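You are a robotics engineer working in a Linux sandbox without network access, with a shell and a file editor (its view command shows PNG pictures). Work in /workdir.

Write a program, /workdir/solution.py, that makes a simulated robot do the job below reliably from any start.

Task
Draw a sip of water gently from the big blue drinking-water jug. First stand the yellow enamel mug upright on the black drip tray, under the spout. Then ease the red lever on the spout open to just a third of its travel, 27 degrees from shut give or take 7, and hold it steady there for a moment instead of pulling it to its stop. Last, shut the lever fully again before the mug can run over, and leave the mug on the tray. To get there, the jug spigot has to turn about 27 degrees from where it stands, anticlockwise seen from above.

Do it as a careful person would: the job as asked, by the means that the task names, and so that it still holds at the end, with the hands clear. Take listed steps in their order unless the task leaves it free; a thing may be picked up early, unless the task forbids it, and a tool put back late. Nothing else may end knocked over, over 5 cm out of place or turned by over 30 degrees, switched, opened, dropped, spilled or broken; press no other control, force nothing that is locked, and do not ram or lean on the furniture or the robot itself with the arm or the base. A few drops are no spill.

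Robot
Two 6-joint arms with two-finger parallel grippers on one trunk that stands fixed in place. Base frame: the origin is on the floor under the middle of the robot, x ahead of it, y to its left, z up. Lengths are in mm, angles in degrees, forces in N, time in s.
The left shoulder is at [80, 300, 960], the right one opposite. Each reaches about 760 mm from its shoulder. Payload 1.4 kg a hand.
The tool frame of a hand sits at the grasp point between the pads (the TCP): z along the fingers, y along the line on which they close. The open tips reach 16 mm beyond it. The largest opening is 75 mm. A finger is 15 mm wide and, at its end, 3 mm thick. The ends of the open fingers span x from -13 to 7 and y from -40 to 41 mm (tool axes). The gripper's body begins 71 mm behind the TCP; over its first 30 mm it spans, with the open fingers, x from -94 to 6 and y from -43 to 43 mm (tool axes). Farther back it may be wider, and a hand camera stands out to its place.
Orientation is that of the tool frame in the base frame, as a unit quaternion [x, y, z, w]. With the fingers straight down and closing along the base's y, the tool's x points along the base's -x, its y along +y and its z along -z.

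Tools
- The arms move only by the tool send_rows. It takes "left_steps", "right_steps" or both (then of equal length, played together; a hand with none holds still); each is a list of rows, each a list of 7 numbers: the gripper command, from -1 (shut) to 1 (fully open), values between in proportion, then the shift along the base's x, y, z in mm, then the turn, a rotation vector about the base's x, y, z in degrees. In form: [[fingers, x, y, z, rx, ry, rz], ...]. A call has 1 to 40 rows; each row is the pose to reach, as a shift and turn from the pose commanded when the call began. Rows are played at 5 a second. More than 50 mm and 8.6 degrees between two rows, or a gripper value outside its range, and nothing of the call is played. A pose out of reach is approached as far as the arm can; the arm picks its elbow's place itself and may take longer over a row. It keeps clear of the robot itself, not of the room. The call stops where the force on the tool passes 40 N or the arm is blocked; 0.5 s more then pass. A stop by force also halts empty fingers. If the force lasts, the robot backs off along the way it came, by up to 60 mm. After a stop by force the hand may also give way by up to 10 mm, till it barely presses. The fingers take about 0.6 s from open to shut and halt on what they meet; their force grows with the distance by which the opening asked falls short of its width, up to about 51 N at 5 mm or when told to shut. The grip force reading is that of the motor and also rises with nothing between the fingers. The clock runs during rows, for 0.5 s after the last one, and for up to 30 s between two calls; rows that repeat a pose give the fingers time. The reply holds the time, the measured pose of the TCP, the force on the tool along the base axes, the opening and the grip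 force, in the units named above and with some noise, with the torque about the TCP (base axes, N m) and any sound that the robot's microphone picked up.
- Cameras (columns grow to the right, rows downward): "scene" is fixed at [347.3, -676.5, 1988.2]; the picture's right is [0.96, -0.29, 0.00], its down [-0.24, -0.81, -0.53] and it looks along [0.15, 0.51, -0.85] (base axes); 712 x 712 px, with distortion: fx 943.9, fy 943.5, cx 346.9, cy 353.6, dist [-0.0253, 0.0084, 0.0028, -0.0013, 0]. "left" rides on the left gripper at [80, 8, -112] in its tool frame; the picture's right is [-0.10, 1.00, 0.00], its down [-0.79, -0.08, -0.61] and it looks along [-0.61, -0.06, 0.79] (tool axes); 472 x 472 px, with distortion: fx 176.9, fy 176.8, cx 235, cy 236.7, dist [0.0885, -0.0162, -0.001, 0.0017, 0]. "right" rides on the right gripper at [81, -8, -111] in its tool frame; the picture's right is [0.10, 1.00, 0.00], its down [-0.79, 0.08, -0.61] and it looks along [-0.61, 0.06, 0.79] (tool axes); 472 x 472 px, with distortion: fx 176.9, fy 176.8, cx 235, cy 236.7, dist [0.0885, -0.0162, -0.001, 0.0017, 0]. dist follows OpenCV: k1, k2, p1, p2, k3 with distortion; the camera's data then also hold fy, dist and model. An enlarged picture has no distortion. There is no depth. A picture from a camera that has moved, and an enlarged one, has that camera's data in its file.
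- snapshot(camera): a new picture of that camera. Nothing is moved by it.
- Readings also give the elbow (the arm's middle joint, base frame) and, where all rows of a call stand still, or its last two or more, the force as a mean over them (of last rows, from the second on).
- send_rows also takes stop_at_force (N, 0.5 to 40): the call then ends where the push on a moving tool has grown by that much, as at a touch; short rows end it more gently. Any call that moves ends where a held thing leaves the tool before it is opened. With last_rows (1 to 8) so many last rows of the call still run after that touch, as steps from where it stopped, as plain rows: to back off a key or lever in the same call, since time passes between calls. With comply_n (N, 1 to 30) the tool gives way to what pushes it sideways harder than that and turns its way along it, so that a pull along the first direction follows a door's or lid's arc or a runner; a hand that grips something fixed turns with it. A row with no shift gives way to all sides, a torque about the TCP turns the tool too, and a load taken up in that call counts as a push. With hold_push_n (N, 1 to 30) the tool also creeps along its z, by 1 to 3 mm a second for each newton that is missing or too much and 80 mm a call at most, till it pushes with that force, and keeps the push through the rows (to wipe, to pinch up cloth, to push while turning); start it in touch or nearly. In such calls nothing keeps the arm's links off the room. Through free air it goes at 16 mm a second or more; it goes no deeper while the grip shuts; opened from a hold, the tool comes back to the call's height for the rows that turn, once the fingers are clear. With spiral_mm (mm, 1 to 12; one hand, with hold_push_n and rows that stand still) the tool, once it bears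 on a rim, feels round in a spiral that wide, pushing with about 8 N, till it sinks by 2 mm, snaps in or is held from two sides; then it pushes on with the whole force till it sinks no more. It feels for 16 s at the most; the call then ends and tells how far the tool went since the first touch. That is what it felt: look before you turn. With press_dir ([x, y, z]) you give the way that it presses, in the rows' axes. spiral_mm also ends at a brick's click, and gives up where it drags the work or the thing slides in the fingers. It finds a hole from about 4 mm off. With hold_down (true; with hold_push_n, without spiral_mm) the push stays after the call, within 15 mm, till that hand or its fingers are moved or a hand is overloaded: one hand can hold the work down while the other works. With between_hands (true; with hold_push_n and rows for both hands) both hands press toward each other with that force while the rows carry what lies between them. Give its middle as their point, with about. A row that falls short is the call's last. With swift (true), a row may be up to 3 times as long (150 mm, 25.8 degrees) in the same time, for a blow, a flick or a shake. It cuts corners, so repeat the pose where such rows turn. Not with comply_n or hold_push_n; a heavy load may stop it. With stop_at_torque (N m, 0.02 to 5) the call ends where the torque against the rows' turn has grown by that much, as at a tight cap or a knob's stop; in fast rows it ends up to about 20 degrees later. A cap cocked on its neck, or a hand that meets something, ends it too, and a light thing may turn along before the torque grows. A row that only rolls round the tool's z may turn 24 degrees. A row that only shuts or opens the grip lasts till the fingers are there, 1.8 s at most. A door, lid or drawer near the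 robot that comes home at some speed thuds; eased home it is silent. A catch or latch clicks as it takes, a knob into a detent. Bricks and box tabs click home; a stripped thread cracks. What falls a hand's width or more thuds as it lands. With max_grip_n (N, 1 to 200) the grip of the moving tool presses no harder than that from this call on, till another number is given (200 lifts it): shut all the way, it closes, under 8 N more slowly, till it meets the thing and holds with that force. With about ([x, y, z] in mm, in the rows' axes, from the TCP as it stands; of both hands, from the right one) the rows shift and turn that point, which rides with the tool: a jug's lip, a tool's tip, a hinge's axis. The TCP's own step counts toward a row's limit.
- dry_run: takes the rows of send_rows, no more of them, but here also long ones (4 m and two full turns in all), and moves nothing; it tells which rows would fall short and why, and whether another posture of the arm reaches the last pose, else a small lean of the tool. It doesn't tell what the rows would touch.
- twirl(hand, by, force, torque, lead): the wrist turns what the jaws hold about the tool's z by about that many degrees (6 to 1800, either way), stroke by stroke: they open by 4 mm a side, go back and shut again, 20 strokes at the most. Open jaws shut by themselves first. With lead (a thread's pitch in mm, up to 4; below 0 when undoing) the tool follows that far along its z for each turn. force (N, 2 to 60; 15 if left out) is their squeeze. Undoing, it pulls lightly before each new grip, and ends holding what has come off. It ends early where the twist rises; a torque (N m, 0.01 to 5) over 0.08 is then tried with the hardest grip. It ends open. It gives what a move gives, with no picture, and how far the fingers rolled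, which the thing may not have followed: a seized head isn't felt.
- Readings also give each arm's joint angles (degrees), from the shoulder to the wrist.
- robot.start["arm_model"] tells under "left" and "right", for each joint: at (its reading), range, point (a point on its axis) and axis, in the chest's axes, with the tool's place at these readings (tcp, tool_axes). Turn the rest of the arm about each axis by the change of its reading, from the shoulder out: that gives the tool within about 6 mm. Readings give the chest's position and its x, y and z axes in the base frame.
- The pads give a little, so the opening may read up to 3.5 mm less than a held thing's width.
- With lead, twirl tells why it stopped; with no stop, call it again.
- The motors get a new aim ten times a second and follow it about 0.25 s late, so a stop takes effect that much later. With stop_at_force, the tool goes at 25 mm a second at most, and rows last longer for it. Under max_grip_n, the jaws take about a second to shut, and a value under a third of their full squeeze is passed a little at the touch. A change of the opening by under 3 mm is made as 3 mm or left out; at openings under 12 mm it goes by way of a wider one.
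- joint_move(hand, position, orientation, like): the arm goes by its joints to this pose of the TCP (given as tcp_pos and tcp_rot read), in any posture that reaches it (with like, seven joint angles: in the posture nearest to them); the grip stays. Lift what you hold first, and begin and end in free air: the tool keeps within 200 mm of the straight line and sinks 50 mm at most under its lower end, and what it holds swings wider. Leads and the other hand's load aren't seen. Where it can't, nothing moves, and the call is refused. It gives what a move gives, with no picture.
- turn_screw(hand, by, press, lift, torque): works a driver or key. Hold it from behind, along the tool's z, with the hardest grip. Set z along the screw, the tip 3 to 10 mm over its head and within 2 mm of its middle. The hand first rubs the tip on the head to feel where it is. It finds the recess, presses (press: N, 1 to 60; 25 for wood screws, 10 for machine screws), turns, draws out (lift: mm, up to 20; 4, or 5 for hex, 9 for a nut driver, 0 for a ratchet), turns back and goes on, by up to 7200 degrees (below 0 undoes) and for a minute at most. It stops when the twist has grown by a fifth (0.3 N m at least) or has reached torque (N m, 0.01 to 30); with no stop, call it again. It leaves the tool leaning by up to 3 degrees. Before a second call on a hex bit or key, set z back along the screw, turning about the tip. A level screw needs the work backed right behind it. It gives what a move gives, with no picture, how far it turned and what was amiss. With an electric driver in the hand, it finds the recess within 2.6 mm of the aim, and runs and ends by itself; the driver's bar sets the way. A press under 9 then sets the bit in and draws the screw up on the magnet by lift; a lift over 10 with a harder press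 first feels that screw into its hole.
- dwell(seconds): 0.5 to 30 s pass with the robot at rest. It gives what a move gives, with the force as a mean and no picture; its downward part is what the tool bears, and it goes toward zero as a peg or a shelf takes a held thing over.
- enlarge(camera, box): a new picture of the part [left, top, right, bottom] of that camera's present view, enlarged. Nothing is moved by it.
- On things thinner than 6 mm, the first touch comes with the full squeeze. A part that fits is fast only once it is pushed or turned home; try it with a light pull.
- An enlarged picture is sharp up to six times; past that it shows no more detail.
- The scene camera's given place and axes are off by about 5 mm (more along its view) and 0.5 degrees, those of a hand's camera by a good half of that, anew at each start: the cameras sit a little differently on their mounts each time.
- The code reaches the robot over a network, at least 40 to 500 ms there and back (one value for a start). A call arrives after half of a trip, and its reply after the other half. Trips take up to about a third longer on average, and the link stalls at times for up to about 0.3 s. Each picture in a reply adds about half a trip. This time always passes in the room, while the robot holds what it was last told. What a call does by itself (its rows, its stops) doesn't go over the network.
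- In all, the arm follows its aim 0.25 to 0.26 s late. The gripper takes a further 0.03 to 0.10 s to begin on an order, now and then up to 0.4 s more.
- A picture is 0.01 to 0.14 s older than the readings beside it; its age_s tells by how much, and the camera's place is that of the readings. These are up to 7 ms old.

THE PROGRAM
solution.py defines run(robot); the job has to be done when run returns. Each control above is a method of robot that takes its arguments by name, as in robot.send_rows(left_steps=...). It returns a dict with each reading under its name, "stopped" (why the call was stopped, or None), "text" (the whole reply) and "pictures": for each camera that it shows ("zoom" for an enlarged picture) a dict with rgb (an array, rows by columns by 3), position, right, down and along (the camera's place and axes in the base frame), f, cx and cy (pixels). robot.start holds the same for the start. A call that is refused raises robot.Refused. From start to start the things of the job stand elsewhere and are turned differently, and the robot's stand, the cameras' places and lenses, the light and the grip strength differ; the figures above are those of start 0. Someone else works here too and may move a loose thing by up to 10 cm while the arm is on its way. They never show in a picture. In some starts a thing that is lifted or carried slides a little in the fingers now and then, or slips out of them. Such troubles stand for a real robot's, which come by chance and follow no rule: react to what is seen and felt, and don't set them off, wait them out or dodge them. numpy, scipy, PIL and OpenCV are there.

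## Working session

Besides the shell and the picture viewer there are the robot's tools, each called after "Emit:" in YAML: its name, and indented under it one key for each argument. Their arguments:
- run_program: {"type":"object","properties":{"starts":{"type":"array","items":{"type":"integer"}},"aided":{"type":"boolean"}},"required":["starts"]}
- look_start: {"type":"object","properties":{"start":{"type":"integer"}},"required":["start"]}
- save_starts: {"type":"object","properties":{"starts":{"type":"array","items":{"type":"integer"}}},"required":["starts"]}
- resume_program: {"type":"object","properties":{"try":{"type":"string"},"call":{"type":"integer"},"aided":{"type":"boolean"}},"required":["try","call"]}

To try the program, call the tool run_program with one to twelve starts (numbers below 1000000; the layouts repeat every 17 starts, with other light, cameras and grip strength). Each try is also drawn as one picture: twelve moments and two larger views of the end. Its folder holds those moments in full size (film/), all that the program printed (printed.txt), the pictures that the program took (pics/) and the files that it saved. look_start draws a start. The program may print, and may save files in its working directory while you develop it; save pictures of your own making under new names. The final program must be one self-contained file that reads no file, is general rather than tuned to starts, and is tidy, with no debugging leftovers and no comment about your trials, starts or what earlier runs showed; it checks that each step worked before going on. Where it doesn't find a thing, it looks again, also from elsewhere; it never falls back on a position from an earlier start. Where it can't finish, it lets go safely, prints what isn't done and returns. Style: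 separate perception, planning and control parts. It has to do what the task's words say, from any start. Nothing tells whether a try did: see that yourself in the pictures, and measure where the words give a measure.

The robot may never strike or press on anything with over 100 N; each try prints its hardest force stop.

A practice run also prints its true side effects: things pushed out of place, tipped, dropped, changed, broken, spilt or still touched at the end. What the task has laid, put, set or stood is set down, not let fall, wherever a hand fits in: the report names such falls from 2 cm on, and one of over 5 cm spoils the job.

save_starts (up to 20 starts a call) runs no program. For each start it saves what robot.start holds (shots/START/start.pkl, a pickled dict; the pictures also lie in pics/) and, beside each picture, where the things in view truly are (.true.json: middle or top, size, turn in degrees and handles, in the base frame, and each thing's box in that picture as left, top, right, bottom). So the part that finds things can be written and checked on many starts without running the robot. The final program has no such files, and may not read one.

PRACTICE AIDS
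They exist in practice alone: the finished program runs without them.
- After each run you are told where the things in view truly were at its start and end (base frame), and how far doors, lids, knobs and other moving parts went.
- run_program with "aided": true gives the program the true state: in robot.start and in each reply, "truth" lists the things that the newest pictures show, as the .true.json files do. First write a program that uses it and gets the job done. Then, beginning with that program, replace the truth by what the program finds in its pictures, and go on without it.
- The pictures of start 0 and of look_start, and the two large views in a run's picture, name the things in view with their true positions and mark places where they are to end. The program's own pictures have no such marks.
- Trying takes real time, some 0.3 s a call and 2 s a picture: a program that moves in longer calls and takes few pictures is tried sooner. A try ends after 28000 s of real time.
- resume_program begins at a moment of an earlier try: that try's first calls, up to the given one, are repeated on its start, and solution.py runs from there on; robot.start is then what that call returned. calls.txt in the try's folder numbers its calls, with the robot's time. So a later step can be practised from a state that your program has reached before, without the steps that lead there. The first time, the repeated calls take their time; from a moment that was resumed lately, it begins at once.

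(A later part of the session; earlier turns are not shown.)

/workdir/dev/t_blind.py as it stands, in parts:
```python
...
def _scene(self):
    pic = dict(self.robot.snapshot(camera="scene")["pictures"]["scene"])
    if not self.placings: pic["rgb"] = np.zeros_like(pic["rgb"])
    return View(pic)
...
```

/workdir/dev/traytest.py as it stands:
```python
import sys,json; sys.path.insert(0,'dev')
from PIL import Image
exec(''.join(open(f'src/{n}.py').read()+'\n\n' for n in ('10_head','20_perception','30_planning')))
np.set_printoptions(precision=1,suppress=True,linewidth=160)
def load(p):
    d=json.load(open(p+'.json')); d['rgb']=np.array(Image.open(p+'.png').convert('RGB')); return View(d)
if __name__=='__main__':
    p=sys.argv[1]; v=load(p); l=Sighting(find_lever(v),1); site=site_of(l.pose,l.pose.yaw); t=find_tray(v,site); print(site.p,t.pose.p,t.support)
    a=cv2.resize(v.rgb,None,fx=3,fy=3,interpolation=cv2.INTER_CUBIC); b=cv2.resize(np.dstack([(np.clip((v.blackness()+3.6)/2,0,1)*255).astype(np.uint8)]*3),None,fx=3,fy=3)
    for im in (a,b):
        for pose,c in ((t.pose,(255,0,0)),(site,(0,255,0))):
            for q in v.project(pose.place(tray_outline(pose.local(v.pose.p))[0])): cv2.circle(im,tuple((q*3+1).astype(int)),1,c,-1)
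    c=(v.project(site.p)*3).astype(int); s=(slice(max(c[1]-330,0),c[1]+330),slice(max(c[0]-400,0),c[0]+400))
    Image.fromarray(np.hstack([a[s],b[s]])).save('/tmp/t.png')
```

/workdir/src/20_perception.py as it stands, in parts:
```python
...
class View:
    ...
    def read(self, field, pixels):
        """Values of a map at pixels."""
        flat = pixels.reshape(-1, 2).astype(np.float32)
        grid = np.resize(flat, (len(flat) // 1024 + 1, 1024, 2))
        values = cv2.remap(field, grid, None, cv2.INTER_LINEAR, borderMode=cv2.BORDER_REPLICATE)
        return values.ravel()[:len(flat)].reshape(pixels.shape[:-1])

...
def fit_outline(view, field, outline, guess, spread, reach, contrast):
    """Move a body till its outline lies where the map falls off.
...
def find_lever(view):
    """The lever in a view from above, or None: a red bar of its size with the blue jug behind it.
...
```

View /tmp/t208.png

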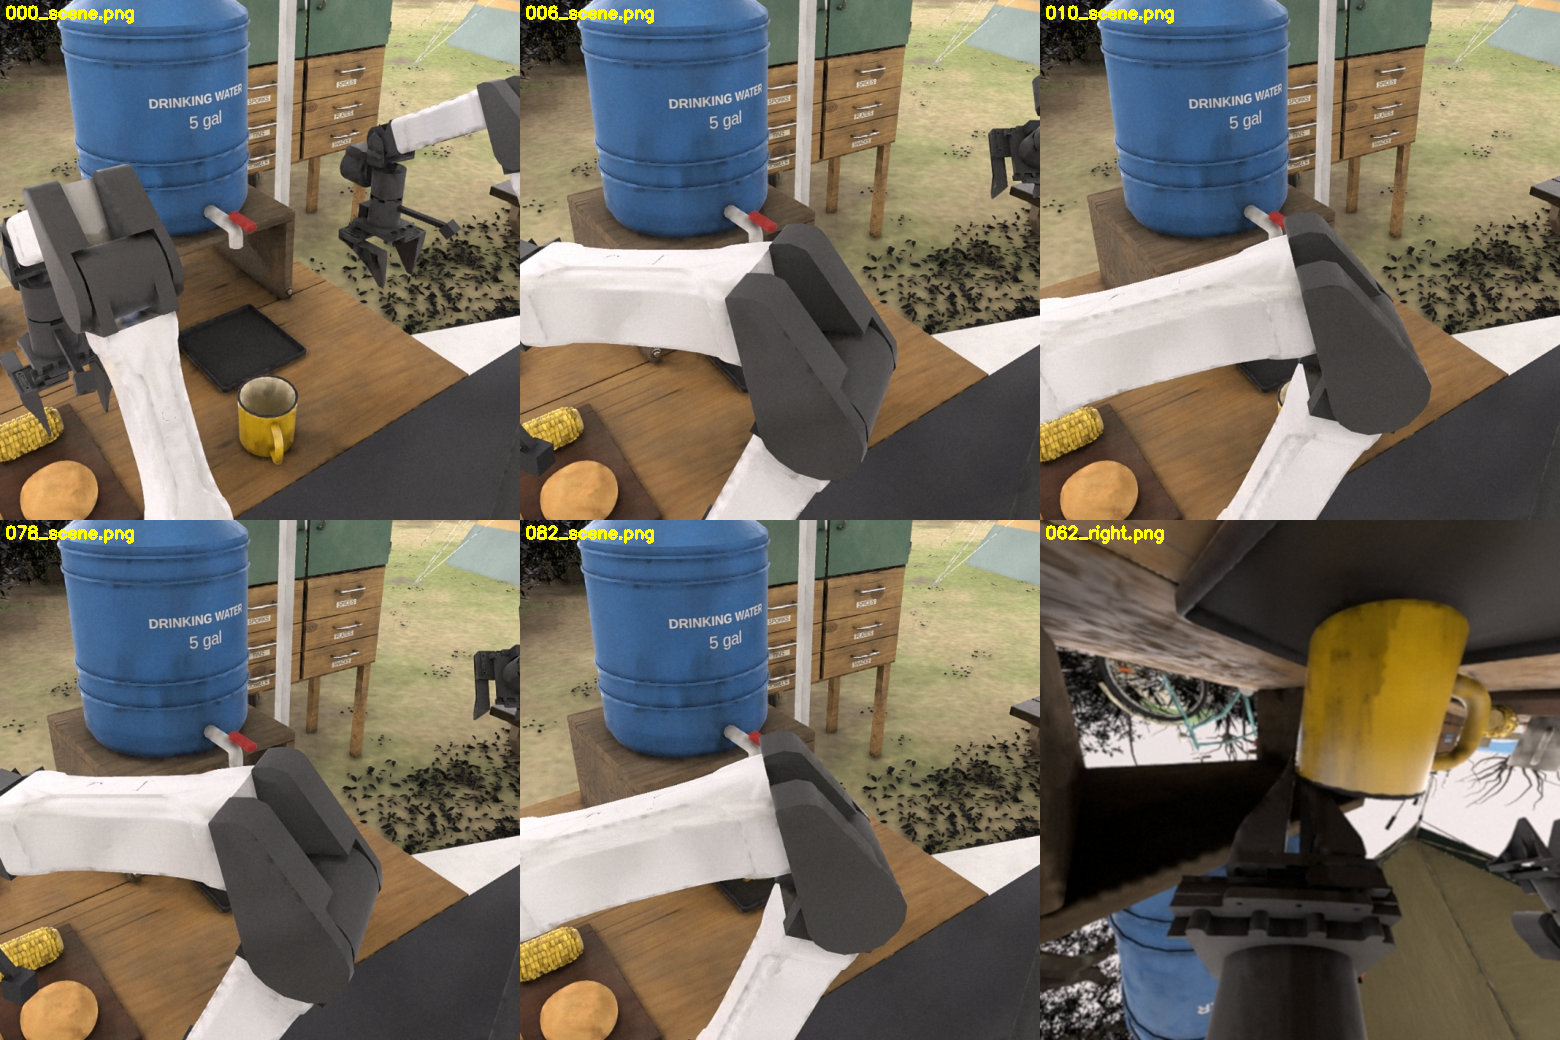

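```bash
cd /workdir; cat src/10_head.py src/20_perception.py
```

```text
"""Draw a sip of water: stand the mug under the spout, ease the lever open, shut it again.

Lengths are in mm and angles in degrees, in the robot's base frame unless stated.
"""
from contextlib import suppress
from dataclasses import dataclass

import cv2
import numpy as np
from scipy.spatial.transform import Rotation

# ----------------------------------------------------------------------------
# The things of the job
# ----------------------------------------------------------------------------
TABLE_Z = 800.0
MUG_RADIUS, MUG_HEIGHT, MUG_BEAD, MUG_FILLET = 40.0, 80.0, 3.5, 3.0
HANDLE_LINE = np.array([(48, 68), (58, 67), (68, 63), (73, 53), (73, 43), (72, 33),
                        (66, 25), (57, 21), (48, 20)], float)      # radius, height
TRAY_HALF, TRAY_RIM, TRAY_FLOOR = 85.0, 12.0, 4.0
LEVER_HEIGHT = 248.0                       # of its middle, over the table
LEVER_LOW, LEVER_HIGH = np.array([-50.0, -8.0, -6.0]), np.array([5.0, 8.0, 6.0])  # from the pivot
LEVER_MIDDLE = (LEVER_LOW + LEVER_HIGH) / 2
SPOUT_OFFSET = np.array([-10.0, 0.0, 0.0])                                        # from the pivot
SIP_ANGLE = 27.0

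UP = np.array([0.0, 0.0, 1.0])


class Setback(Exception):
    """A step did not work; it may be tried again."""


def turn(vector):
    """Rotation matrix of a rotation vector."""
    return Rotation.from_rotvec(vector, degrees=True).as_matrix()


def turn_vector(matrix):
    return Rotation.from_matrix(matrix).as_rotvec(degrees=True)


def heading(angle):
    """Level unit vector(s) at that angle from the x axis."""
    angle = np.radians(angle)
    return np.stack([np.cos(angle), np.sin(angle), np.zeros_like(angle)], axis=-1)


def bearing(vector):
    return np.degrees(np.arctan2(vector[..., 1], vector[..., 0]))


def wrap(angle):
    return (angle + 180.0) % 360.0 - 180.0


def level(vector):
    return vector * [1.0, 1.0, 0.0]


@dataclass
class Pose:
    p: np.ndarray
    R: np.ndarray

    @staticmethod
    def upright(position, yaw=0.0):
        return Pose(np.asarray(position, float), turn(UP * yaw))

    def place(self, local):
        return self.p + np.asarray(local) @ self.R.T

    def local(self, points):
        return (np.asarray(points) - self.p) @ self.R

    def __matmul__(self, inner):
        return Pose(self.place(inner.p), self.R @ inner.R)

    def inverse(self):
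        return Pose(-self.p @ self.R, self.R.T)

    def shifted(self, shift):
        return Pose(self.p + shift, self.R)

    def swung(self, centre, angle):
        """This pose turned about the vertical through a point."""
        spin = turn(UP * angle)
        return Pose(centre + spin @ (self.p - centre), spin @ self.R)

    @property
    def yaw(self):
        return float(bearing(self.R[:, 0]))

    @property
    def lean(self):
        return float(np.degrees(np.arccos(np.clip(self.R[2, 2], -1.0, 1.0))))


# ----------------------------------------------------------------------------
# Perception
# ----------------------------------------------------------------------------
class View:
    """A picture with its camera."""

    def __init__(self, picture):
        axes = np.array([picture["right"], picture["down"], picture["along"]], float).T
        self.pose = Pose(np.asarray(picture["position"], float), Rotation.from_matrix(axes).as_matrix())
        self.focal = np.array([picture["f"], picture.get("fy", picture["f"])], float)
        self.centre = np.array([picture["cx"], picture["cy"]], float)
        self.dist = np.asarray(picture.get("dist", np.zeros(5)), float)
        self.rgb = np.asarray(picture["rgb"], np.uint8)
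        self.r, self.g, self.b = cv2.split(cv2.GaussianBlur(self.rgb.astype(np.float32), (0, 0), 0.7))

    def project(self, points):
        """Pixels of points; far outside the picture for those that the lens cannot see."""
        seen = self.pose.local(points)
        depth = np.maximum(seen[..., 2], 1e-3)
        x, y = seen[..., 0] / depth, seen[..., 1] / depth
        r2 = x * x + y * y
        k1, k2, p1, p2, k3 = self.dist
        radial = 1 + r2 * (k1 + r2 * (k2 + r2 * k3))
        bent = np.stack([x * radial + 2 * p1 * x * y + p2 * (r2 + 2 * x * x),
                         y * radial + 2 * p2 * x * y + p1 * (r2 + 2 * y * y)], axis=-1)
        return np.where((r2 < 4.0)[..., None], bent * self.focal + self.centre, -1e4)

    def rays(self, pixels):
        matrix = np.eye(3)
        matrix[[0, 1], [0, 1]], matrix[:2, 2] = self.focal, self.centre
        flat = cv2.undistortPoints(np.asarray(pixels, float).reshape(-1, 1, 2), matrix, self.dist)[:, 0]
        rays = np.c_[flat, np.ones(len(flat))] @ self.pose.R.T
        return rays / np.linalg.norm(rays, axis=1, keepdims=True)

    def at_height(self, pixel, z):
        """Where the ray of a pixel meets a level plane, or None."""
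        ray = self.rays(pixel)[0]
        reach = (z - self.pose.p[2]) / ray[2] if abs(ray[2]) > 1e-3 else -1.0
        return self.pose.p + reach * ray if reach > 0 else None

    def scale(self, point):
        """Pixels per mm at a point."""
        return self.focal[0] / max(self.pose.local(point)[2], 1.0)

    def inside(self, pixels):
        return np.all((pixels >= 1) & (pixels <= np.array(self.r.shape[::-1]) - 2), axis=-1)

    def read(self, field, pixels):
        """Values of a map at pixels."""
        flat = pixels.reshape(-1, 2).astype(np.float32)
        grid = np.resize(flat, (len(flat) // 1024 + 1, 1024, 2))
        values = cv2.remap(field, grid, None, cv2.INTER_LINEAR, borderMode=cv2.BORDER_REPLICATE)
        return values.ravel()[:len(flat)].reshape(pixels.shape[:-1])

    def share(self, field, points):
        """Mean of a map over points (last but one axis); what lies outside counts as 0."""
        pixels = self.project(points)
        return (self.read(field, pixels) * self.inside(pixels)).mean(axis=-1)

    def yellowness(self):
        return self.g - self.b

    def yellow(self):
        strength = ramp((self.g - self.b) / (self.g + self.b + 12), 0.38, 0.56)
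        return strength * ramp(self.g / (self.r + 1), 0.58, 0.68) * ramp(self.r / (self.g + 1), 0.9, 1.0)

    def red(self):
        return ramp((self.r - np.maximum(self.g, self.b)) / (self.r + 15), 0.3, 0.45) \
            * ramp((self.b + 12) / (self.g + 12), 0.6, 0.75)

    def blue(self):
        return ramp((self.b - self.r) / (self.b + 15), 0.15, 0.35)

    def not_blue(self):
        return np.minimum(self.r - self.b, 10.0)

    def blackness(self):
        """Higher where it is darker and less warm; its steps do not depend on light or colour cast."""
        return 4.0 + np.log(np.clip(self.b, 0.4 * self.r, self.r) + 8) - 1.5 * np.log(self.r + 8)


def ramp(values, low, high):
    return np.clip((values - low) / (high - low), 0.0, 1.0).astype(np.float32)


@dataclass
class Sighting:
    pose: Pose
    support: float          # share of the outline that lies on an edge of the picture


def best_of(sightings, least_support):
    return max((seen for seen in sightings if seen and seen.support > least_support),
               key=lambda seen: seen.support, default=None)


def trace(corners, closed=True, spacing=2.0):
    """Points along a polyline, and the direction of travel at each."""
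    corners = np.asarray(corners, float)
    if closed:
        corners = np.vstack([corners, corners[:1]])
    legs = np.diff(corners, axis=0)
    ends = np.r_[0.0, np.cumsum(np.linalg.norm(legs, axis=1))]
    marks = np.arange(spacing / 2, ends[-1], spacing)
    leg = np.searchsorted(ends, marks, side="right") - 1
    along = legs[leg] / np.diff(ends)[leg, None]
    return corners[leg] + along * (marks - ends[leg])[:, None], along


def box_outline(low, high, rounding):
    """Outline function of a box with rounded edges."""
    signs = np.array([(x, y, z) for x in (-1, 1) for y in (-1, 1) for z in (-1, 1)], float)
    core = (low + high) / 2 + signs * ((high - low) / 2 - rounding)
    bulges = np.array([(1, 0, 0), (0, 1, 0), (0, 0, 1), (1, 1, 0), (1, 0, 1), (0, 1, 1), (1, 1, 1)], float)
    bulges *= rounding / np.linalg.norm(bulges, axis=1, keepdims=True)
    vertices = (core[:, None] + signs[:, None] * bulges).reshape(-1, 3)

    def outline(eye):
        ahead = (low + high) / 2 - eye
        axes = Rotation.align_vectors([ahead], [UP])[0].as_matrix()
        seen = (vertices - eye) @ axes
        hull = cv2.convexHull((1e3 * seen[:, :2] / seen[:, 2:]).astype(np.float32), returnPoints=False)
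        return trace(vertices[hull[:, 0]], spacing=float(np.max(high - low)) / 40)
    return outline


def mug_outline(eye):
    """Border of the yellow wall that faces the eye."""
    half = np.degrees(np.arccos(min(MUG_RADIUS / np.linalg.norm(eye[:2]), 0.9)))
    out = heading(bearing(eye) + np.linspace(-half, half, 25))
    dip = np.arctan2(out @ eye - MUG_RADIUS, max(eye[2] - MUG_FILLET, 1.0))[:, None]
    foot = (MUG_RADIUS - MUG_FILLET * (1 - np.cos(dip))) * out + MUG_FILLET * (1 - np.sin(dip)) * UP
    return trace(np.vstack([foot[::-1], MUG_RADIUS * out + UP * (MUG_HEIGHT - MUG_BEAD)]), spacing=3.0)


FINGER_EDGE = np.array([(-24, 0, -12), (-17, 0, -1), (-7, 0, 12.5), (0, 0, 15.5), (7, 0, 16), (7, 2.3, 16),
                        (8.6, 3.8, 0), (10.2, 6, -16), (12, 10, -34)], float)


def fingers_outline(opening):
    """Outline function of both fingers' ends, in the tool frame."""
    edge = FINGER_EDGE + [0.0, opening / 2, 0.0]
    points, along = trace(edge, closed=False, spacing=1.0)
    mirror = np.array([1.0, -1.0, 1.0])
    both = np.vstack([points, points * mirror]), np.vstack([along, -along * mirror])
    return lambda eye: both


def tray_outline(eye):
    """Border of the tray without its far end, which lies under the jug's stand."""
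    corner = np.array([TRAY_HALF, TRAY_HALF, 0.0])
    points, along = box_outline(-corner, corner + UP * TRAY_RIM, 2.0)(eye)
    near = points[:, 0] < TRAY_HALF / 2
    return points[near], along[near]


lever_outline = box_outline(LEVER_LOW, LEVER_HIGH, 2.5)


def find_edges(view, field, pixels, normals, reach):
    """Offset along each normal to the steepest fall of the map, and how steep that is."""
    offsets = np.arange(-np.ceil(reach) - 2, np.ceil(reach) + 2.1, 0.5)
    profile = view.read(field, pixels[:, None] + normals[:, None] * offsets[:, None])
    fall, offsets = profile[:, :-6] - profile[:, 6:], offsets[3:-3]
    best = np.argmax(fall * np.exp(-0.5 * (offsets / reach) ** 2), axis=1).clip(1, len(offsets) - 2)
    before, peak, after = (fall[np.arange(len(fall)), best + k] for k in (-1, 0, 1))
    refine = np.clip((after - before) / np.maximum(2 * (2 * peak - before - after), 1e-6), -1, 1)
    return offsets[best] + 0.5 * refine, peak * view.inside(pixels)


def fit_outline(view, field, outline, guess, spread, reach, contrast):
    """Move a body till its outline lies where the map falls off.

    outline(eye) gives points and directions that run clockwise round the body as seen from the
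    eye, in the body's frame. spread tells how far the guess may be off: shifts along x, y, z,
    then turns about them. reach is the first search distance in mm.
    """
    spread = np.asarray(spread, float)

    def posed(change):
        return Pose(guess.p + change[:3] * spread[:3], turn(change[3:] * spread[3:]) @ guess.R)

    change, support = np.zeros(6), 0.0
    scale = view.scale(guess.p)
    slack = max(0.7, 0.5 * scale)
    for search in np.geomspace(max(reach * scale, 3 * slack), 3 * slack, 7):
        pose = posed(change)
        points, along = outline(pose.local(view.pose.p))
        pixels = view.project(pose.place(points))
        travel = view.project(pose.place(points + 0.1 * along)) - pixels
        length = np.linalg.norm(travel, axis=1)
        normals = travel[:, ::-1] * [1, -1] / np.maximum(length, 1e-9)[:, None]
        offsets, steepness = find_edges(view, field, pixels, normals, search)
        size = length * view.inside(pixels)
        if size.sum() < 1e-6:
            return Sighting(guess, 0.0)
        weight = ramp(steepness, contrast / 2, contrast * 1.5) * size / size.mean()

        def misses(trial):
            return np.sum((view.project(posed(trial).place(points)) - pixels) * normals, axis=1) - offsets

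        slopes = np.stack([(misses(change + 0.01 * unit) + offsets) / 0.01 for unit in np.eye(6)], axis=1)
        step = np.zeros(6)
        for width in np.geomspace(search, max(search / 4, slack), 5):
            trust = weight / (1 + ((slopes @ step - offsets) / width) ** 2) ** 2 / (4 * width ** 2)
            step = np.linalg.solve(slopes.T @ (slopes * trust[:, None]) + np.eye(6),
                                   slopes.T @ (trust * offsets) - change)
        change = change + step
        agree = (np.abs(misses(change)) < 2 * slack) & (steepness > contrast)
        support = float(np.sum(size * agree) / max(length.sum(), 1e-9))
    return Sighting(posed(change), support)


def grid_around(centre, radius, step, heights=(0.0,)):
    marks = np.arange(-radius, radius + 1e-6, step)
    return centre + np.stack(np.meshgrid(marks, marks, heights), axis=-1).reshape(-1, 3)


def best_apart(places, scores, count, gap):
    """The best-scoring places that lie at least a gap apart."""
    scores, chosen = scores.copy(), []
    while len(chosen) < count and scores.max() > 0.08:
        chosen.append(places[scores.argmax()])
        scores[np.linalg.norm(places - chosen[-1], axis=1) < gap] = -1.0
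    return chosen


def mug_likeness(view, feet):
    """For each foot point: how far an upright mug there has a yellow wall with an edge all round."""
    towards = level(view.pose.p - feet)
    half = np.degrees(np.arccos(MUG_RADIUS / np.maximum(np.linalg.norm(towards, axis=1), MUG_RADIUS)))

    def points(marks):
        radius, round_to, height = np.array(marks, float).T
        out = heading(bearing(towards)[:, None] + half[:, None] * round_to)
        return feet[:, None] + radius[:, None] * out + height[:, None] * UP

    def border(margin):
        sides = [(MUG_RADIUS + margin, side, h) for side in (-1, 1) for h in (12, 30, 48, 66)]
        ends = [(MUG_RADIUS, part, h) for part in (-0.5, 0, 0.5) for h in (-margin, MUG_HEIGHT - MUG_BEAD + margin)]
        return view.read(view.yellowness(), view.project(points(sides + ends)))

    wall = points([(MUG_RADIUS, part, h) for part in (-0.55, -0.25, 0, 0.25, 0.55) for h in (10, 28, 46)])
    return view.share(view.yellow(), wall) * ramp(border(-7.0) - border(7.0), 4.0, 50.0).mean(axis=1)


def mug_front(view, mug, heights):
    """Points of the wall that faces the camera."""
    front = MUG_RADIUS * heading(bearing(mug.local(view.pose.p)) + np.linspace(-55, 55, 15))
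    return mug.place(np.vstack([front + UP * height for height in heights]))


def fit_mug(view, guess, spread, reach):
    """The mug's pose near a guess, or None; its origin is the middle of its foot."""
    seen = fit_outline(view, view.yellowness(), mug_outline, guess, spread, reach, contrast=14.0)
    wall = mug_front(view, seen.pose, (8, 20, 32, 44))
    bead = mug_front(view, seen.pose, [MUG_HEIGHT - MUG_BEAD / 2])
    bead_light, wall_light = (np.median(view.read(view.r, view.project(part))) for part in (bead, wall))
    is_mug = seen.support > 0.45 and bead_light < 0.72 * wall_light and view.share(view.yellow(), wall) > 0.45
    return seen if is_mug else None


def find_mug(view, feet, spread, expected=None):
    """The mug at the best of many trial places or where it is expected, or None.

    It is taken to lean further than spread says only where that matches clearly better.
    """
    guesses = [Pose.upright(foot) for foot in best_apart(feet, mug_likeness(view, feet), 5, 25.0)]
    plain, leaning = (best_of([fit_mug(view, guess, doubt, 12.0) for guess in (*guesses, expected) if guess], least)
                      for doubt, least in ((spread, 0.45), ((*spread[:3], 12, 12, 0), 0.55)))
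    return leaning if leaning and (plain is None or leaning.support > plain.support + 0.15) else plain


HANDLE_YAWS = np.arange(-180.0, 180.0, 4.0)


def handle_colour(view, mug, pixels):
    """How far pixels may show the handle: plain yellow, or, where it gleams, of the wall's hue and light."""
    hue = view.yellowness() / np.maximum(view.r - view.b, 10.0)
    wall_hue = np.median(view.read(hue, view.project(mug_front(view, mug, (8, 20, 32)))))
    light = view.g - 0.5 * view.b + 20.0
    ring = 13.0 * view.scale(mug.p) * heading(np.arange(0.0, 360.0, 30.0))[:, :2]
    round_about = np.percentile(view.read(light, pixels[..., None, :] + ring), 40, axis=-1)
    gleam = ramp(view.read(light, pixels) / round_about, 1.1, 1.3) * ramp(view.read(hue, pixels) - wall_hue, -0.2, -0.1)
    return np.maximum(view.read(view.yellow(), pixels), gleam * ramp(view.read(view.yellowness(), pixels), 15, 30))


def handle_evidence(view, mug):
    """For each of HANDLE_YAWS, how well a handle that points there matches the picture."""
    points = mug.p + HANDLE_LINE[:, :1] * heading(HANDLE_YAWS[:, None]) + HANDLE_LINE[:, 1:] * mug.R[:, 2]
    pixels = view.project(points)
    rims = (MUG_RADIUS + 3.0) * heading(HANDLE_YAWS) + UP * np.array([0.0, MUG_HEIGHT])[:, None, None]
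    body = np.zeros(view.r.shape, np.float32)
    corners = np.round(view.project(mug.place(rims.reshape(-1, 3)))).astype(np.int32)
    cv2.fillConvexPoly(body, cv2.convexHull(corners), 1.0)
    telling = view.inside(pixels) & (view.read(body, pixels) < 0.1)
    return np.sum(telling * (handle_colour(view, mug, pixels) - 0.3), axis=1)


def red_blobs(view):
    """Middle pixel and area of each patch of red."""
    _, _, stats, middles = cv2.connectedComponentsWithStats((view.red() > 0.5).astype(np.uint8))
    return [(middle, area) for middle, area in zip(middles[1:], stats[1:, cv2.CC_STAT_AREA]) if area >= 25]


def find_lever(view):
    """The lever in a view from above, or None: a red bar of its size with the blue jug behind it.

    The origin of its pose is the pivot, and it points along -x.
    """
    if view.pose.p[2] < TABLE_Z + LEVER_HEIGHT + 100.0:
        return None
    core = np.array([(x, y, 0.0) for x in np.linspace(LEVER_LOW[0] + 5, -5, 9) for y in (-4, 0, 4)])
    jug = np.array([(x, y, z) for x in (85, 110) for y in (-40, 0, 40) for z in (-20, 20)], float)
    red, blue, found = view.red(), view.blue(), []
    for pixel, area in red_blobs(view):
        middle = view.at_height(pixel, TABLE_Z + LEVER_HEIGHT)
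        if middle is None or not 250 < area / view.scale(middle) ** 2 < 2000 or np.linalg.norm(middle[:2]) > 1100:
            continue
        for yaw in np.arange(-60.0, 61.0, 20.0):
            guess = Pose.upright(middle - heading(yaw) * LEVER_MIDDLE[0], yaw)
            seen = fit_outline(view, view.r - view.g, lever_outline, guess, (8, 8, 0, 0, 0, 15), 8.0, 10.0)
            if view.share(red, seen.pose.place(core)) > 0.5 and view.share(blue, seen.pose.place(jug)) > 0.25:
                found.append(seen)
    seen = best_of(found, 0.5)
    return seen and seen.pose


def range_lever(view, guess):
    """The lever in an enlarged view from afar, or None; its distance is taken from its size."""
    seen = fit_outline(view, view.r - view.g, lever_outline, guess, (80, 80, 80, 3, 3, 15), 8.0, 10.0)
    return seen.pose if seen.support > 0.8 else None


def pitch_to_height(eye, point, z):
    """The pitch about an eye that takes a point to a height, as a motion of the room."""
    ray = point - eye
    rise = np.arcsin(np.clip(np.array([z - eye[2], ray[2]]) / np.linalg.norm(ray), -1.0, 1.0))
    spin = turn(np.degrees(rise[0] - rise[1]) * heading(bearing(ray) - 90.0))
    return Pose(eye - spin @ eye, spin)


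def find_lever_ahead(view, expected, radius):
    """The lever near a pose in a hand's view from below, or None; it shows dark against the jug."""
    marks = np.arange(-radius, radius + 1e-6, 3.0)
    places = expected.place([(0.0, y, z) for y in marks for z in marks])
    border = lever_outline(expected.local(view.pose.p))[0] - LEVER_MIDDLE
    blue = view.blue()
    inner, outer = (view.share(blue, places[:, None] + (LEVER_MIDDLE + size * border) @ expected.R.T)
                    for size in (0.6, 1.4))
    found = [fit_outline(view, view.not_blue(), lever_outline, Pose(place, expected.R), (10, 10, 10, 4, 4, 6), 6, 10)
             for place in best_apart(places, outer - inner, 3, 12.0)]
    return best_of(found, 0.5)


def find_fingers(view, tool, opening):
    """How far, in the tool's axes, the fingers show from where they should against the jug, or None."""
    seen = fit_outline(view, view.not_blue(), fingers_outline(opening), tool, (4, 4, 4, 0, 0, 0), 9.0, 10.0)
    return tool.local(seen.pose.p) if seen.support > 0.5 else None


def find_tray(view, expected):
    """The tray within a hand's length of an upright pose, or None."""
    black = view.blackness()
    square = np.array([(x, y, 0.0) for x in (-1, -0.5, 0, 0.5) for y in (-1, -0.5, 0, 0.5, 1)
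                       if max(abs(x), abs(y)) == 1]) @ expected.R.T
    places = grid_around(expected.p, 120.0, 8.0)
    inner, outer = (view.share(black, places[:, None] + square * (TRAY_HALF + d) + UP * 6) for d in (-10, 12))
    nearness = 1e-3 * np.linalg.norm(places - expected.p, axis=1)
    found = [fit_outline(view, black, tray_outline, Pose(place, expected.R), (15, 15, 0, 0, 0, 8), 16.0, 0.3)
             for place in best_apart(places, inner - outer - nearness, 3, 25.0)]
    return best_of(found, 0.35)
```

```bash
cd /workdir; cat src/30_planning.py
```

```text
# ----------------------------------------------------------------------------
# Planning
# ----------------------------------------------------------------------------
RIM_TILTS = (68.0, 58.0, 35.0)             # of the fingers, from straight down
RIM_GRIP = (MUG_RADIUS - 2.0, MUG_HEIGHT - 2.0)                     # TCP from the mug's foot: aside, up
RIM_APPROACH = ((85.0, 62.0), (24.0, 26.0))                         # back and up from the grip
HANDLE_GAP = 60.0                          # least angle round the mug between grip and handle
CARRY_HEIGHT = TRAY_RIM + 15.0             # of the mug's lowest point, over the table
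LIFT_HEIGHT = TRAY_RIM + 9.0               # the same at the outset, where a soft arm goes on rising
LAST_HEIGHT = 8.0                          # the same at the goal, over what it is to stand on
GATE = 50.0                                # the mug goes this last stretch straight along the fingers
LEVER_TILT = 80.0
LEVER_GRIP = 38.0                          # TCP from the pivot
LEVER_APPROACH = (75.0, 36.0)
TRANSIT_HEIGHT = MUG_HEIGHT + 5.0
AZIMUTHS = np.arange(-80.0, 81.0, 5.0)

HAND_BALLS = np.array([(x, side * y, z, radius) for side in (-1, 1) for x, y, z, radius in (
    (-3, 16, 2, 12), (-16, 16, -26, 22), (-30, 14, -50, 26), (-74, 12, -48, 17), (-70, 20, -86, 25),
    (-18, 20, -86, 25), (-43, 0, -130, 34), (-43, 0, -175, 34), (-43, 0, -215, 34),
    (38, 0, -130, 22), (84, 0, -116, 20))], float)
WRIST_BALL = np.array([-112.0, 0.0, -167.0]), 42.0
FOREARM_RADIUS = 35.0
TURN_ARM = 200.0                           # a turn of the tool counts as its shift at this radius
ROBOT_BEAM = np.array([-90.0, -410.0, 0.0]), np.array([170.0, 410.0, 875.0])
SITE_BOXES = np.array([                    # from the table under the spout; x runs toward the jug
    [(-40, -8, 242), (15, 8, 254)],        # lever
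    [(0, -13, 215), (90, 13, 241)],        # pipe
    [(70, -170, 0), (390, 170, 188)],      # stand
    [(-290, 305, 0), (400, 900, 65)],      # whatever lies on the table to either side
    [(-290, -900, 0), (400, -305, 65)]], float)
SITE_POSTS = ((0.0, 12.0, 198.0, 235.0),   # spout: x, radius, lower and upper end
              (225.0, 148.0, 188.0, 700.0))  # jug


def tool_axes(azimuth, tilt):
    """Orientation of a hand that points along an azimuth, raised by a tilt from straight down."""
    return turn(UP * azimuth) @ turn([0.0, -tilt, 0.0]) @ np.diag([-1.0, 1.0, -1.0])


def azimuth_of(tool):
    return float(wrap(bearing(tool.R[:, 1]) - 90.0))


def backed(tool, back, up=0.0):
    return tool.shifted(up * UP - back * heading(azimuth_of(tool)))


def lever_grip(lever):
    """Pose of a hand that holds the lever from its free end."""
    return Pose(lever.place([-LEVER_GRIP, 0.0, 0.0]), tool_axes(lever.yaw, LEVER_TILT))


def lever_of(site):
    return Pose(site.place(UP * LEVER_HEIGHT - SPOUT_OFFSET), site.R)


def site_of(lever, yaw):
    """The frame of the work: on the table under the spout, with x toward the jug."""
    return Pose.upright(lever.p + turn(UP * yaw) @ SPOUT_OFFSET - UP * LEVER_HEIGHT, yaw)


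def handle_nearness(evidence, directions, gap):
    """The chance that the mug's handle points within a gap of each direction."""
    chance = np.exp(3.0 * (evidence - evidence.max()))
    return (np.abs(wrap(np.asarray(directions)[..., None] - HANDLE_YAWS)) < gap) @ chance / chance.sum()


def eased(count):
    """Fractions of a move that starts and ends softly; the largest step is 1.5 / count."""
    part = np.arange(1, count + 1) / count
    return part * part * (3.0 - 2.0 * part)


def straight_line(start, end, step, step_angle):
    shift, spin = end.p - start.p, turn_vector(end.R @ start.R.T)
    count = int(np.ceil(1.5 * max(np.linalg.norm(shift) / step, np.linalg.norm(spin) / step_angle, 0.1)))
    return [Pose(start.p + part * shift, turn(part * spin) @ start.R) for part in eased(count)]


def shortfall(values, wanted):
    return np.maximum(wanted - values, 0.0)


def box_distance(points, low, high):
    beyond = np.maximum(low - points, points - high)
    return np.linalg.norm(np.maximum(beyond, 0.0), axis=-1) + np.minimum(beyond.max(axis=-1), 0.0)


class Arm:
    """Kinematics of one arm, for many postures at once."""

    def __init__(self, start, name):
        model, chest = start["arm_model"][name], np.asarray(start["chest position"], float)
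        self.moving = [index for index, axis in enumerate(model["axis"]) if np.any(axis)]
        self.rest, self.range, points, axes = (np.array(model[key], float)[self.moving]
                                               for key in ("at", "range", "point", "axis"))
        self.points, self.axes = points + chest, axes / np.linalg.norm(axes, axis=1, keepdims=True)
        self.tool = Pose(model["tcp"] + chest, Rotation.from_matrix(np.transpose(model["tool_axes"])).as_matrix())
        self.shoulder = self.points[1]

    def links(self, joints):
        """Turn and shift of each link from its rest."""
        spin, shift, links = np.eye(3)[None], 0.0, []
        for angles, rest, point, axis in zip(joints.T, self.rest, self.points, self.axes):
            own = turn(np.outer(angles - rest, axis))
            shift = shift + (spin @ (point - own @ point)[..., None])[..., 0]
            spin = spin @ own
            links.append((spin, shift))
        return links

    def tools(self, joints):
        spin, shift = self.links(joints)[-1]
        return [Pose(p, R) for p, R in zip(spin @ self.tool.p + shift, spin @ self.tool.R)]

    def rates(self, links, tcp):
        """Shift and turn of the tool for each joint's turn."""
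        return np.stack([np.c_[np.cross(spin @ axis, tcp - spin @ point - shift), TURN_ARM * spin @ axis]
                         for (spin, shift), point, axis in zip(links, self.points, self.axes)], axis=1)

    def solve(self, poses):
        """Joint angles for tool poses, and whether they reach them."""
        goal_p, goal_R = np.array([pose.p for pose in poses]), np.array([pose.R for pose in poses])
        joints = np.tile(self.rest, (len(poses), 1))
        for _ in range(30):
            links = self.links(joints)
            tcp = links[-1][0] @ self.tool.p + links[-1][1]
            twist = turn_vector(goal_R @ (links[-1][0] @ self.tool.R).transpose(0, 2, 1))
            miss, rates = np.c_[goal_p - tcp, TURN_ARM * np.radians(twist)], self.rates(links, tcp)
            step = np.linalg.solve(rates @ rates.transpose(0, 2, 1) + 100.0 * np.eye(6), rates @ miss[..., None])
            step = np.degrees(step[..., 0])
            step /= np.maximum(np.abs(step).max(axis=1, keepdims=True) / 25.0, 1.0)
            joints = np.clip(joints + step, *self.range.T)
        return joints, np.linalg.norm(miss, axis=1) < 1.0

    def agility(self, joints):
        """Least motion of the tool for a radian of joint motion; zero in a singular posture."""
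        links = self.links(joints)
        rates = self.rates(links, links[-1][0] @ self.tool.p + links[-1][1])
        return np.linalg.svd(rates, compute_uv=False)[:, -1]

    def margin(self, joints):
        return np.minimum(joints - self.range[:, 0], self.range[:, 1] - joints).min(axis=-1)

    def balls(self, joints):
        """Centres and radii of balls that stand for the hand, the wrist and the forearm."""
        links = self.links(joints)
        forearm = np.linspace(self.points[2], self.points[3], 5)
        parts = ((5, self.tool.place(HAND_BALLS[:, :3]), HAND_BALLS[:, 3]),
                 (3, self.tool.place([WRIST_BALL[0]]), [WRIST_BALL[1]]),
                 (2, forearm, [FOREARM_RADIUS] * len(forearm)))
        centres = [points @ links[link][0].transpose(0, 2, 1) + links[link][1][:, None] for link, points, _ in parts]
        return np.concatenate(centres, axis=1), np.concatenate([radii for _, _, radii in parts])

    def aside(self, angle, reach=320.0, height=1020.0, tilt=50.0):
        """A pose near the shoulder, turned outward by an angle."""
        azimuth = angle * np.sign(self.shoulder[1])
        return Pose(level(self.shoulder) + reach * heading(azimuth) + UP * height, tool_axes(azimuth, tilt))


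@dataclass
class Transfer:
    """How a hand takes the mug by its rim and where it stands it."""
    cost: float
    side: int               # 1 at the mug's left, -1 at its right
    tilt: float
    pick_azimuth: float
    place_azimuth: float

    def grip(self, mug, azimuth):
        """The hand's pose at the rim; it leans with the mug, but never so that its rear sinks."""
        ahead, aside = heading(azimuth), heading(azimuth + 90.0)
        lean = np.degrees(np.cross(UP, mug.R[:, 2]))
        lean = (lean @ ahead) * ahead + max(lean @ aside, 0.0) * aside
        place = mug.place(self.side * RIM_GRIP[0] * aside + RIM_GRIP[1] * UP)
        return Pose(place, turn(lean) @ tool_axes(azimuth, self.tilt))

    def stations(self, start, goal, table):
        """Places of the mug's lowest level on its way, each with the hand's azimuth."""
        last = goal + UP * LAST_HEIGHT
        if np.linalg.norm(level(goal - start)) < GATE:
            return [(level(start) + UP * last[2], self.pick_azimuth), (last, self.place_azimuth)]
        shift = level(goal - start) - GATE * heading(self.place_azimuth)
        swing = self.place_azimuth - self.pick_azimuth
        count = int(np.ceil(max(np.linalg.norm(shift) / 50.0, abs(swing) / 15.0, 1.0)))
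        way = [(level(start) + part * shift + UP * (table + (LIFT_HEIGHT if step < 2 else CARRY_HEIGHT)),
                self.pick_azimuth + part * swing) for step, part in enumerate(np.linspace(0, 1, count + 1))]
        return way + [((way[-1][0] + last) / 2, self.place_azimuth), (last, self.place_azimuth)]


class Planner:
    """Chooses grips and routes for one arm, given the site as that arm has it."""

    def __init__(self, arm, site=None):
        self.arm, self.site = arm, site
        self.table = site.p[2] if site else TABLE_Z

    def clearance(self, joints, height):
        """Least gap between the arm and the room, with the table taken as so much higher."""
        centres, radii = self.arm.balls(joints)
        gaps = [centres[..., 2] - self.table - height, box_distance(centres, *ROBOT_BEAM)]
        if self.site is not None:
            local = self.site.local(centres)
            gaps += [box_distance(local, low, high) for low, high in SITE_BOXES]
            for x, radius, low, high in SITE_POSTS:
                section = np.stack([np.hypot(local[..., 0] - x, local[..., 1]), local[..., 2]], axis=-1)
                gaps.append(box_distance(section, np.array([-radius, low]), np.array([radius, high])))
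        return (np.min(gaps, axis=0) - radii).min(axis=-1)

    def strain(self, poses):
        """How awkward each pose is; infinite where the arm cannot take it."""
        joints, reached = self.arm.solve(poses)
        margin, gap = self.arm.margin(joints), self.clearance(joints, 0.0)
        cost = 0.02 * shortfall(margin, 30.0) ** 2 + 0.03 * shortfall(gap, 22.0) ** 2
        cost += 0.001 * (joints[:, 4] - self.arm.rest[4]) ** 2
        return np.where(reached & (margin > 8.0) & (gap > 2.0), cost, np.inf)

    def lever_strain(self, angles):
        """How awkward it is to come up to the lever and to hold it at these angles."""
        lever = lever_of(self.site)
        grip = lever_grip(lever)
        poses = [backed(grip, back) for back in LEVER_APPROACH] + [grip.swung(lever.p, angle) for angle in angles]
        joints, reached = self.arm.solve(poses)
        margin = self.arm.margin(joints).min()
        return -margin if reached.all() and margin > 5.0 else np.inf

    def rim_strain(self, transfer, foot):
        """Strain of a grip on a standing mug and of the way to it, for each of AZIMUTHS."""
        grips = [transfer.grip(Pose.upright(foot), azimuth) for azimuth in AZIMUTHS]
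        steps = ((0.0, 0.0), (0.0, LAST_HEIGHT), RIM_APPROACH[0])
        strain = self.strain([backed(grip, *step) for grip in grips for step in steps])
        return strain.reshape(len(grips), -1).max(axis=1)

    def transfer(self, foot, handle, goal):
        """The easiest way to move the mug to a goal, or None."""
        options = []
        for side in (1, -1):
            for rank, tilt in enumerate(RIM_TILTS):
                way = Transfer(0.0, side, tilt, 0.0, 0.0)
                in_way, near = (handle_nearness(handle, AZIMUTHS + 90.0 * side, HANDLE_GAP + gap) for gap in (4, 18))
                picks = np.where(in_way < 0.5, self.rim_strain(way, foot) + 20.0 * in_way + near, np.inf)
                costs = picks[:, None] + self.rim_strain(way, goal) + 0.0005 * (AZIMUTHS[:, None] - AZIMUTHS) ** 2
                pick, place = np.unravel_index(costs.argmin(), costs.shape)
                way = Transfer(costs.min() + 4.0 * rank, side, tilt, AZIMUTHS[pick], AZIMUTHS[place])
                carried = [way.grip(Pose.upright(station), azimuth)
                           for station, azimuth in way.stations(foot, goal, self.table)]
                if np.isfinite(way.cost) and np.isfinite(self.strain(carried)).all():
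                    options.append(way)
        return min(options, key=lambda way: way.cost, default=None)

    def route(self, joints, goal):
        """Tool poses that lead from these joint angles to a goal, above the things on the table."""
        (end,), (reached,) = self.arm.solve([goal])
        if not reached:
            raise Setback("a pose is out of reach")

        def path(bends, parts):
            waves = np.sin(np.pi * np.outer(parts, [1.0, 2.0]))
            return joints + np.outer(parts, end - joints) + waves @ bends

        def cost(bends):
            paths = path(bends, parts)
            flat = paths.reshape(-1, 6)
            trouble = (shortfall(self.clearance(flat, TRANSIT_HEIGHT), 40.0) / 12.0) ** 2
            trouble += (shortfall(self.arm.margin(flat), 22.0) / 5.0) ** 2
            trouble += (shortfall(self.arm.agility(flat), 50.0) / 8.0) ** 2
            steps = np.linalg.norm(np.gradient(paths, axis=1), axis=-1)
            return np.sum(steps * (1.0 + trouble.reshape(steps.shape)), axis=1)

        parts, best, chance = np.linspace(0.0, 1.0, 33), np.zeros((2, 6)), np.random.default_rng(0)
        for spread in (16.0, 12.0, 8.0, 6.0, 4.0, 3.0, 2.0):
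            changes = chance.normal(size=(60, 2, 6)) * [[1.0], [0.5]]
            trials = best + np.linspace(0.0, spread, 60)[:, None, None] * changes
            best = trials[cost(trials).argmin()]
        gaps = self.clearance(path(best, parts), TRANSIT_HEIGHT)
        if gaps.min() < min(gaps[0], gaps[-1], 10.0) - 5.0:
            raise Setback("there is no clear way for the arm")
        tools = self.arm.tools(path(best, parts))
        rows = np.cumsum([0.0] + [max(np.linalg.norm(after.p - before.p) / 36.0,
                                      np.linalg.norm(turn_vector(after.R @ before.R.T)) / 7.0, 1e-3)
                                  for before, after in zip(tools, tools[1:])])
        return self.arm.tools(path(best, np.interp(eased(int(np.ceil(1.5 * rows[-1]))) * rows[-1], rows, parts)))
```

```bash
cd /workdir; cat > /tmp/a.py <<'E'
exec(open('dev/traytest.py').read().split("if __name__")[0])
import glob,re
for n in ('000','006','010','078','082'):
    v=load(f'runs/022_start208/pics/{n}_scene'); l=find_lever(v)
    if l:
        s=fit_outline(v, v.r - v.g, lever_outline, l, (8, 8, 0, 0, 0, 15), 8.0, 10.0)
        print(n,l.p,round(l.yaw,1),round(s.support,2))
    else: print(n,None)
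seen={}
for p in glob.glob('runs/*/pics/000_scene.json')+glob.glob('shots/*/pics/000_scene.json'):
    k=int(re.search(r'(?:start|shots/)(\d+)',p).group(1)); seen[k]=p
for k in sorted(seen):
    d=json.load(open(seen[k]))
    print(k,k%17,np.array(d['position']),d['f'])
E
python3 /tmp/a.py; ls shots | tr '\n' ' '; ls shots/0 shots/0/pics
```

```text
000 [ 491.1  -23.5 1048. ] -0.7 1.0
006 [ 491.1  -23.5 1048. ] -0.9 1.0
010 [ 492.2  -23.8 1048. ] -1.8 0.61
078 [ 491.1  -23.5 1048. ] -0.8 1.0
082 [ 494.9  -25.2 1048. ] -32.9 0.5
0 0 [ 347.3 -676.5 1988.2] 943.9
1 1 [ 609.5 -670.7 1482.6] 888.4
2 2 [ 192.  -873.1 2298.9] 943.9
3 3 [ 506.1  699.1 1491.5] 744.2
4 4 [  34.4 -625.  2002.3] 943.9
5 5 [ 465.5  495.9 1690.4] 903.1
6 6 [ 279.7 -441.4 1694.5] 734.3
7 7 [ 219.2 -534.7 1632.8] 745.5
8 8 [ 550.3 -688.7 1497.3] 921.2
9 9 [-116.7 -451.4 1557.9] 790.3
10 10 [ 188.4 -455.5 1635. ] 676.5
11 11 [ 250.  -609.  1518.7] 673.0
12 12 [ 562.7 -672.4 1485.9] 892.1
13 13 [ 976.9  510.3 1533.8] 927.2
14 14 [ 255.9 -600.1 1542.3] 681.1
15 15 [ 356.1 -606.5 1551.2] 943.9
16 16 [ 655.3 -566.7 1642.3] 943.9
17 0 [ 223.4 -784.4 1857.8] 943.9
18 1 [ 107.1 -679.7 1897.8] 943.9
19 2 [ 181.  -429.1 1653.8] 672.1
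20 3 [ 288.4  452.7 1689.5] 833.6
21 4 [ -67.2  423.3 1652.1] 855.8
22 5 [ 109.6  420.7 1611.6] 938.4
23 6 [ 958.9  495.7 1496.4] 930.7
24 7 [ -39.6 -655.6 1894.2] 943.9
25 8 [ 134.  -372.2 1702. ] 937.3
26 9 [ 530.6 -527.4 1612.5] 943.9
27 10 [ 710.4 -605.4 1570. ] 939.0
28 11 [ 323.5 -529.7 1635.4] 920.1
29 12 [  75.3 -419.9 1634.1] 914.9
30 13 [ 101.1 -589.6 1954.9] 943.9
31 14 [ 864.1 -597.3 1504.3] 943.9
32 15 [  73.6 -836.1 2294.5] 943.9
33 16 [  87.5 -769.5 1835.5] 943.9
34 0 [ 154.9 -731.4 1876.7] 943.9
35 1 [ 163.4 -506.7 1575.3] 684.0
36 2 [ 220.5 -450.5 1657.2] 673.5
37 3 [ 566.  -496.7 1712.4] 943.9
38 4 [ 295.3 -476.9 1713.3] 843.3
39 5 [ 530.9  549.6 1644.5] 886.7
40 6 [ 241.1  452.2 1671.2] 691.3
41 7 [ 441.3 -644.4 1557.3] 924.5
42 8 [ 754.1 -481.3 1661.3] 943.9
43 9 [ 663.2 -476.1 1590.3] 943.9
44 10 [ 123.8 -464.5 1581.3] 669.6
45 11 [ 564.8  711.1 1459.1] 801.8
46 12 [ 591.5 -588.3 1587.6] 943.9
47 13 [ 458.3 -689.  1490.9] 936.8
48 14 [ 114.6 -806.  2335.1] 943.9
49 15 [ 489.9 -609.  1552. ] 943.9
50 16 [ 382.9 -712.9 1454.8] 851.7
51 0 [ 339.2 -570.2 1606.2] 725.6
52 1 [ 449.2 -920.8 1747. ] 943.9
53 2 [ 180.9 -366.1 1691.2] 943.9
54 3 [ 571.8 -548.2 1672.2] 943.9
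55 4 [-249.4 -621.5 1878.4] 943.9
56 5 [ 153.4  409.8 1647.8] 909.0
102 0 [ 295.7 -619.9 1528.1] 698.8
103 1 [ 520.4 -673.8 1498.2] 931.1
104 2 [  31.6 -740.1 1800. ] 943.9
200 13 [ 410.7 -479.7 1702.7] 943.9
201 14 [ 696.  -690.3 1462.4] 873.2
202 15 [ 211.  -700.  1924.3] 943.9
203 16 [ 378.8 -669.4 1523. ] 856.7
204 0 [ 578.2 -524.7 1690.5] 943.9
205 1 [ 273.3  421.1 1697.9] 697.3
206 2 [ 265.9 -491.1 1641. ] 677.1
207 3 [ 668.7  605.2 1606.4] 800.1
208 4 [-223.2  464.8 1481.8] 839.7
209 5 [ 244.7 -440.2 1674.7] 772.6
210 6 [ 139.1 -600.6 1976.2] 943.9
211 7 [ 191.6 -511.5 1642.8] 744.8
0 1 10 11 12 13 14 15 16 17 18 19 2 20 21 22 23 24 25 26 27 28 29 3 30 31 32 33 34 35 36 37 38 39 4 40 41 42 43 44 45 46 47 48 49 5 50 51 52 53 54 55 56 6 7 8 9 shots/0:
pics
start.pkl

shots/0/pics:
000_left.json
000_left.png
000_left.true.json
000_right.json
000_right.png
000_right.true.json
000_scene.json
000_scene.png
000_scene.true.json
```

```bash
cd /workdir; cat > /tmp/b.py <<'E'
exec(open('dev/traytest.py').read().split("if __name__")[0])
import glob,re
from multiprocessing import Pool
def one(p):
    v=load(p[:-5]); l=find_lever(v)
    if not l: return p,None,None
    s=fit_outline(v, v.r - v.g, lever_outline, l, (8, 8, 0, 0, 0, 15), 8.0, 10.0)
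    return p,round(l.yaw,1),round(s.support,2)
ps=sorted(glob.glob('shots/*/pics/000_scene.json')+glob.glob('runs/02[12]_*/pics/*_scene.json')+glob.glob('runs/017_*/pics/*_scene.json'))
with Pool(8) as P: R=P.map(one,ps)
sup=np.array([r[2] or 0 for r in R]); print(len(R),np.histogram(sup,[0,.01,.6,.7,.8,.85,.9,.95,1.01])[0])
for r in R:
    if (r[2] or 0)<0.95: print(r)
E
nproc; time python3 /tmp/b.py
```

```text
2
212 [  8   6   4   6   2   5   2 179]
('runs/017_start103/pics/087_scene.json', -0.6, 0.61)
('runs/017_start25/pics/079_scene.json', None, None)
('runs/017_start33/pics/136_scene.json', None, None)
('runs/017_start39/pics/086_scene.json', -1.2, 0.7)
('runs/017_start40/pics/081_scene.json', None, None)
('runs/017_start41/pics/076_scene.json', 0.6, 0.62)
('runs/017_start42/pics/082_scene.json', 0.6, 0.82)
('runs/017_start43/pics/109_scene.json', 0.7, 0.87)
('runs/017_start44/pics/085_scene.json', None, None)
('runs/017_start45/pics/089_scene.json', None, None)
('runs/021_start43/pics/143_scene.json', -0.2, 0.9)
('runs/021_start48/pics/133_scene.json', 1.5, 0.7)
('runs/021_start49/pics/158_scene.json', -0.9, 0.7)
('runs/021_start51/pics/150_scene.json', 2.8, 0.56)
('runs/021_start55/pics/131_scene.json', None, None)
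('runs/022_start200/pics/080_scene.json', 1.1, 0.71)
('runs/022_start201/pics/085_scene.json', -0.6, 0.72)
('runs/022_start202/pics/093_scene.json', 4.3, 0.6)
('runs/022_start203/pics/000_scene.json', 1.6, 0.91)
('runs/022_start203/pics/006_scene.json', 2.4, 0.87)
('runs/022_start203/pics/024_scene.json', 1.5, 0.89)
('runs/022_start203/pics/079_scene.json', 1.5, 0.89)
('runs/022_start203/pics/092_scene.json', None, None)
('runs/022_start203/pics/105_scene.json', 1.8, 0.89)
('runs/022_start204/pics/095_scene.json', 1.8, 0.74)
('runs/022_start205/pics/120_scene.json', -6.2, 0.54)
('runs/022_start206/pics/076_scene.json', 4.1, 0.56)
('runs/022_start207/pics/081_scene.json', -2.5, 0.81)
('runs/022_start208/pics/010_scene.json', -1.8, 0.61)
('runs/022_start208/pics/082_scene.json', -32.9, 0.5)
('runs/022_start209/pics/084_scene.json', 6.6, 0.51)
('runs/022_start210/pics/079_scene.json', 2.7, 0.54)
('runs/022_start211/pics/089_scene.json', None, None)
real	0m22.262s
user	0m41.540s
sys	0m1.401s
```

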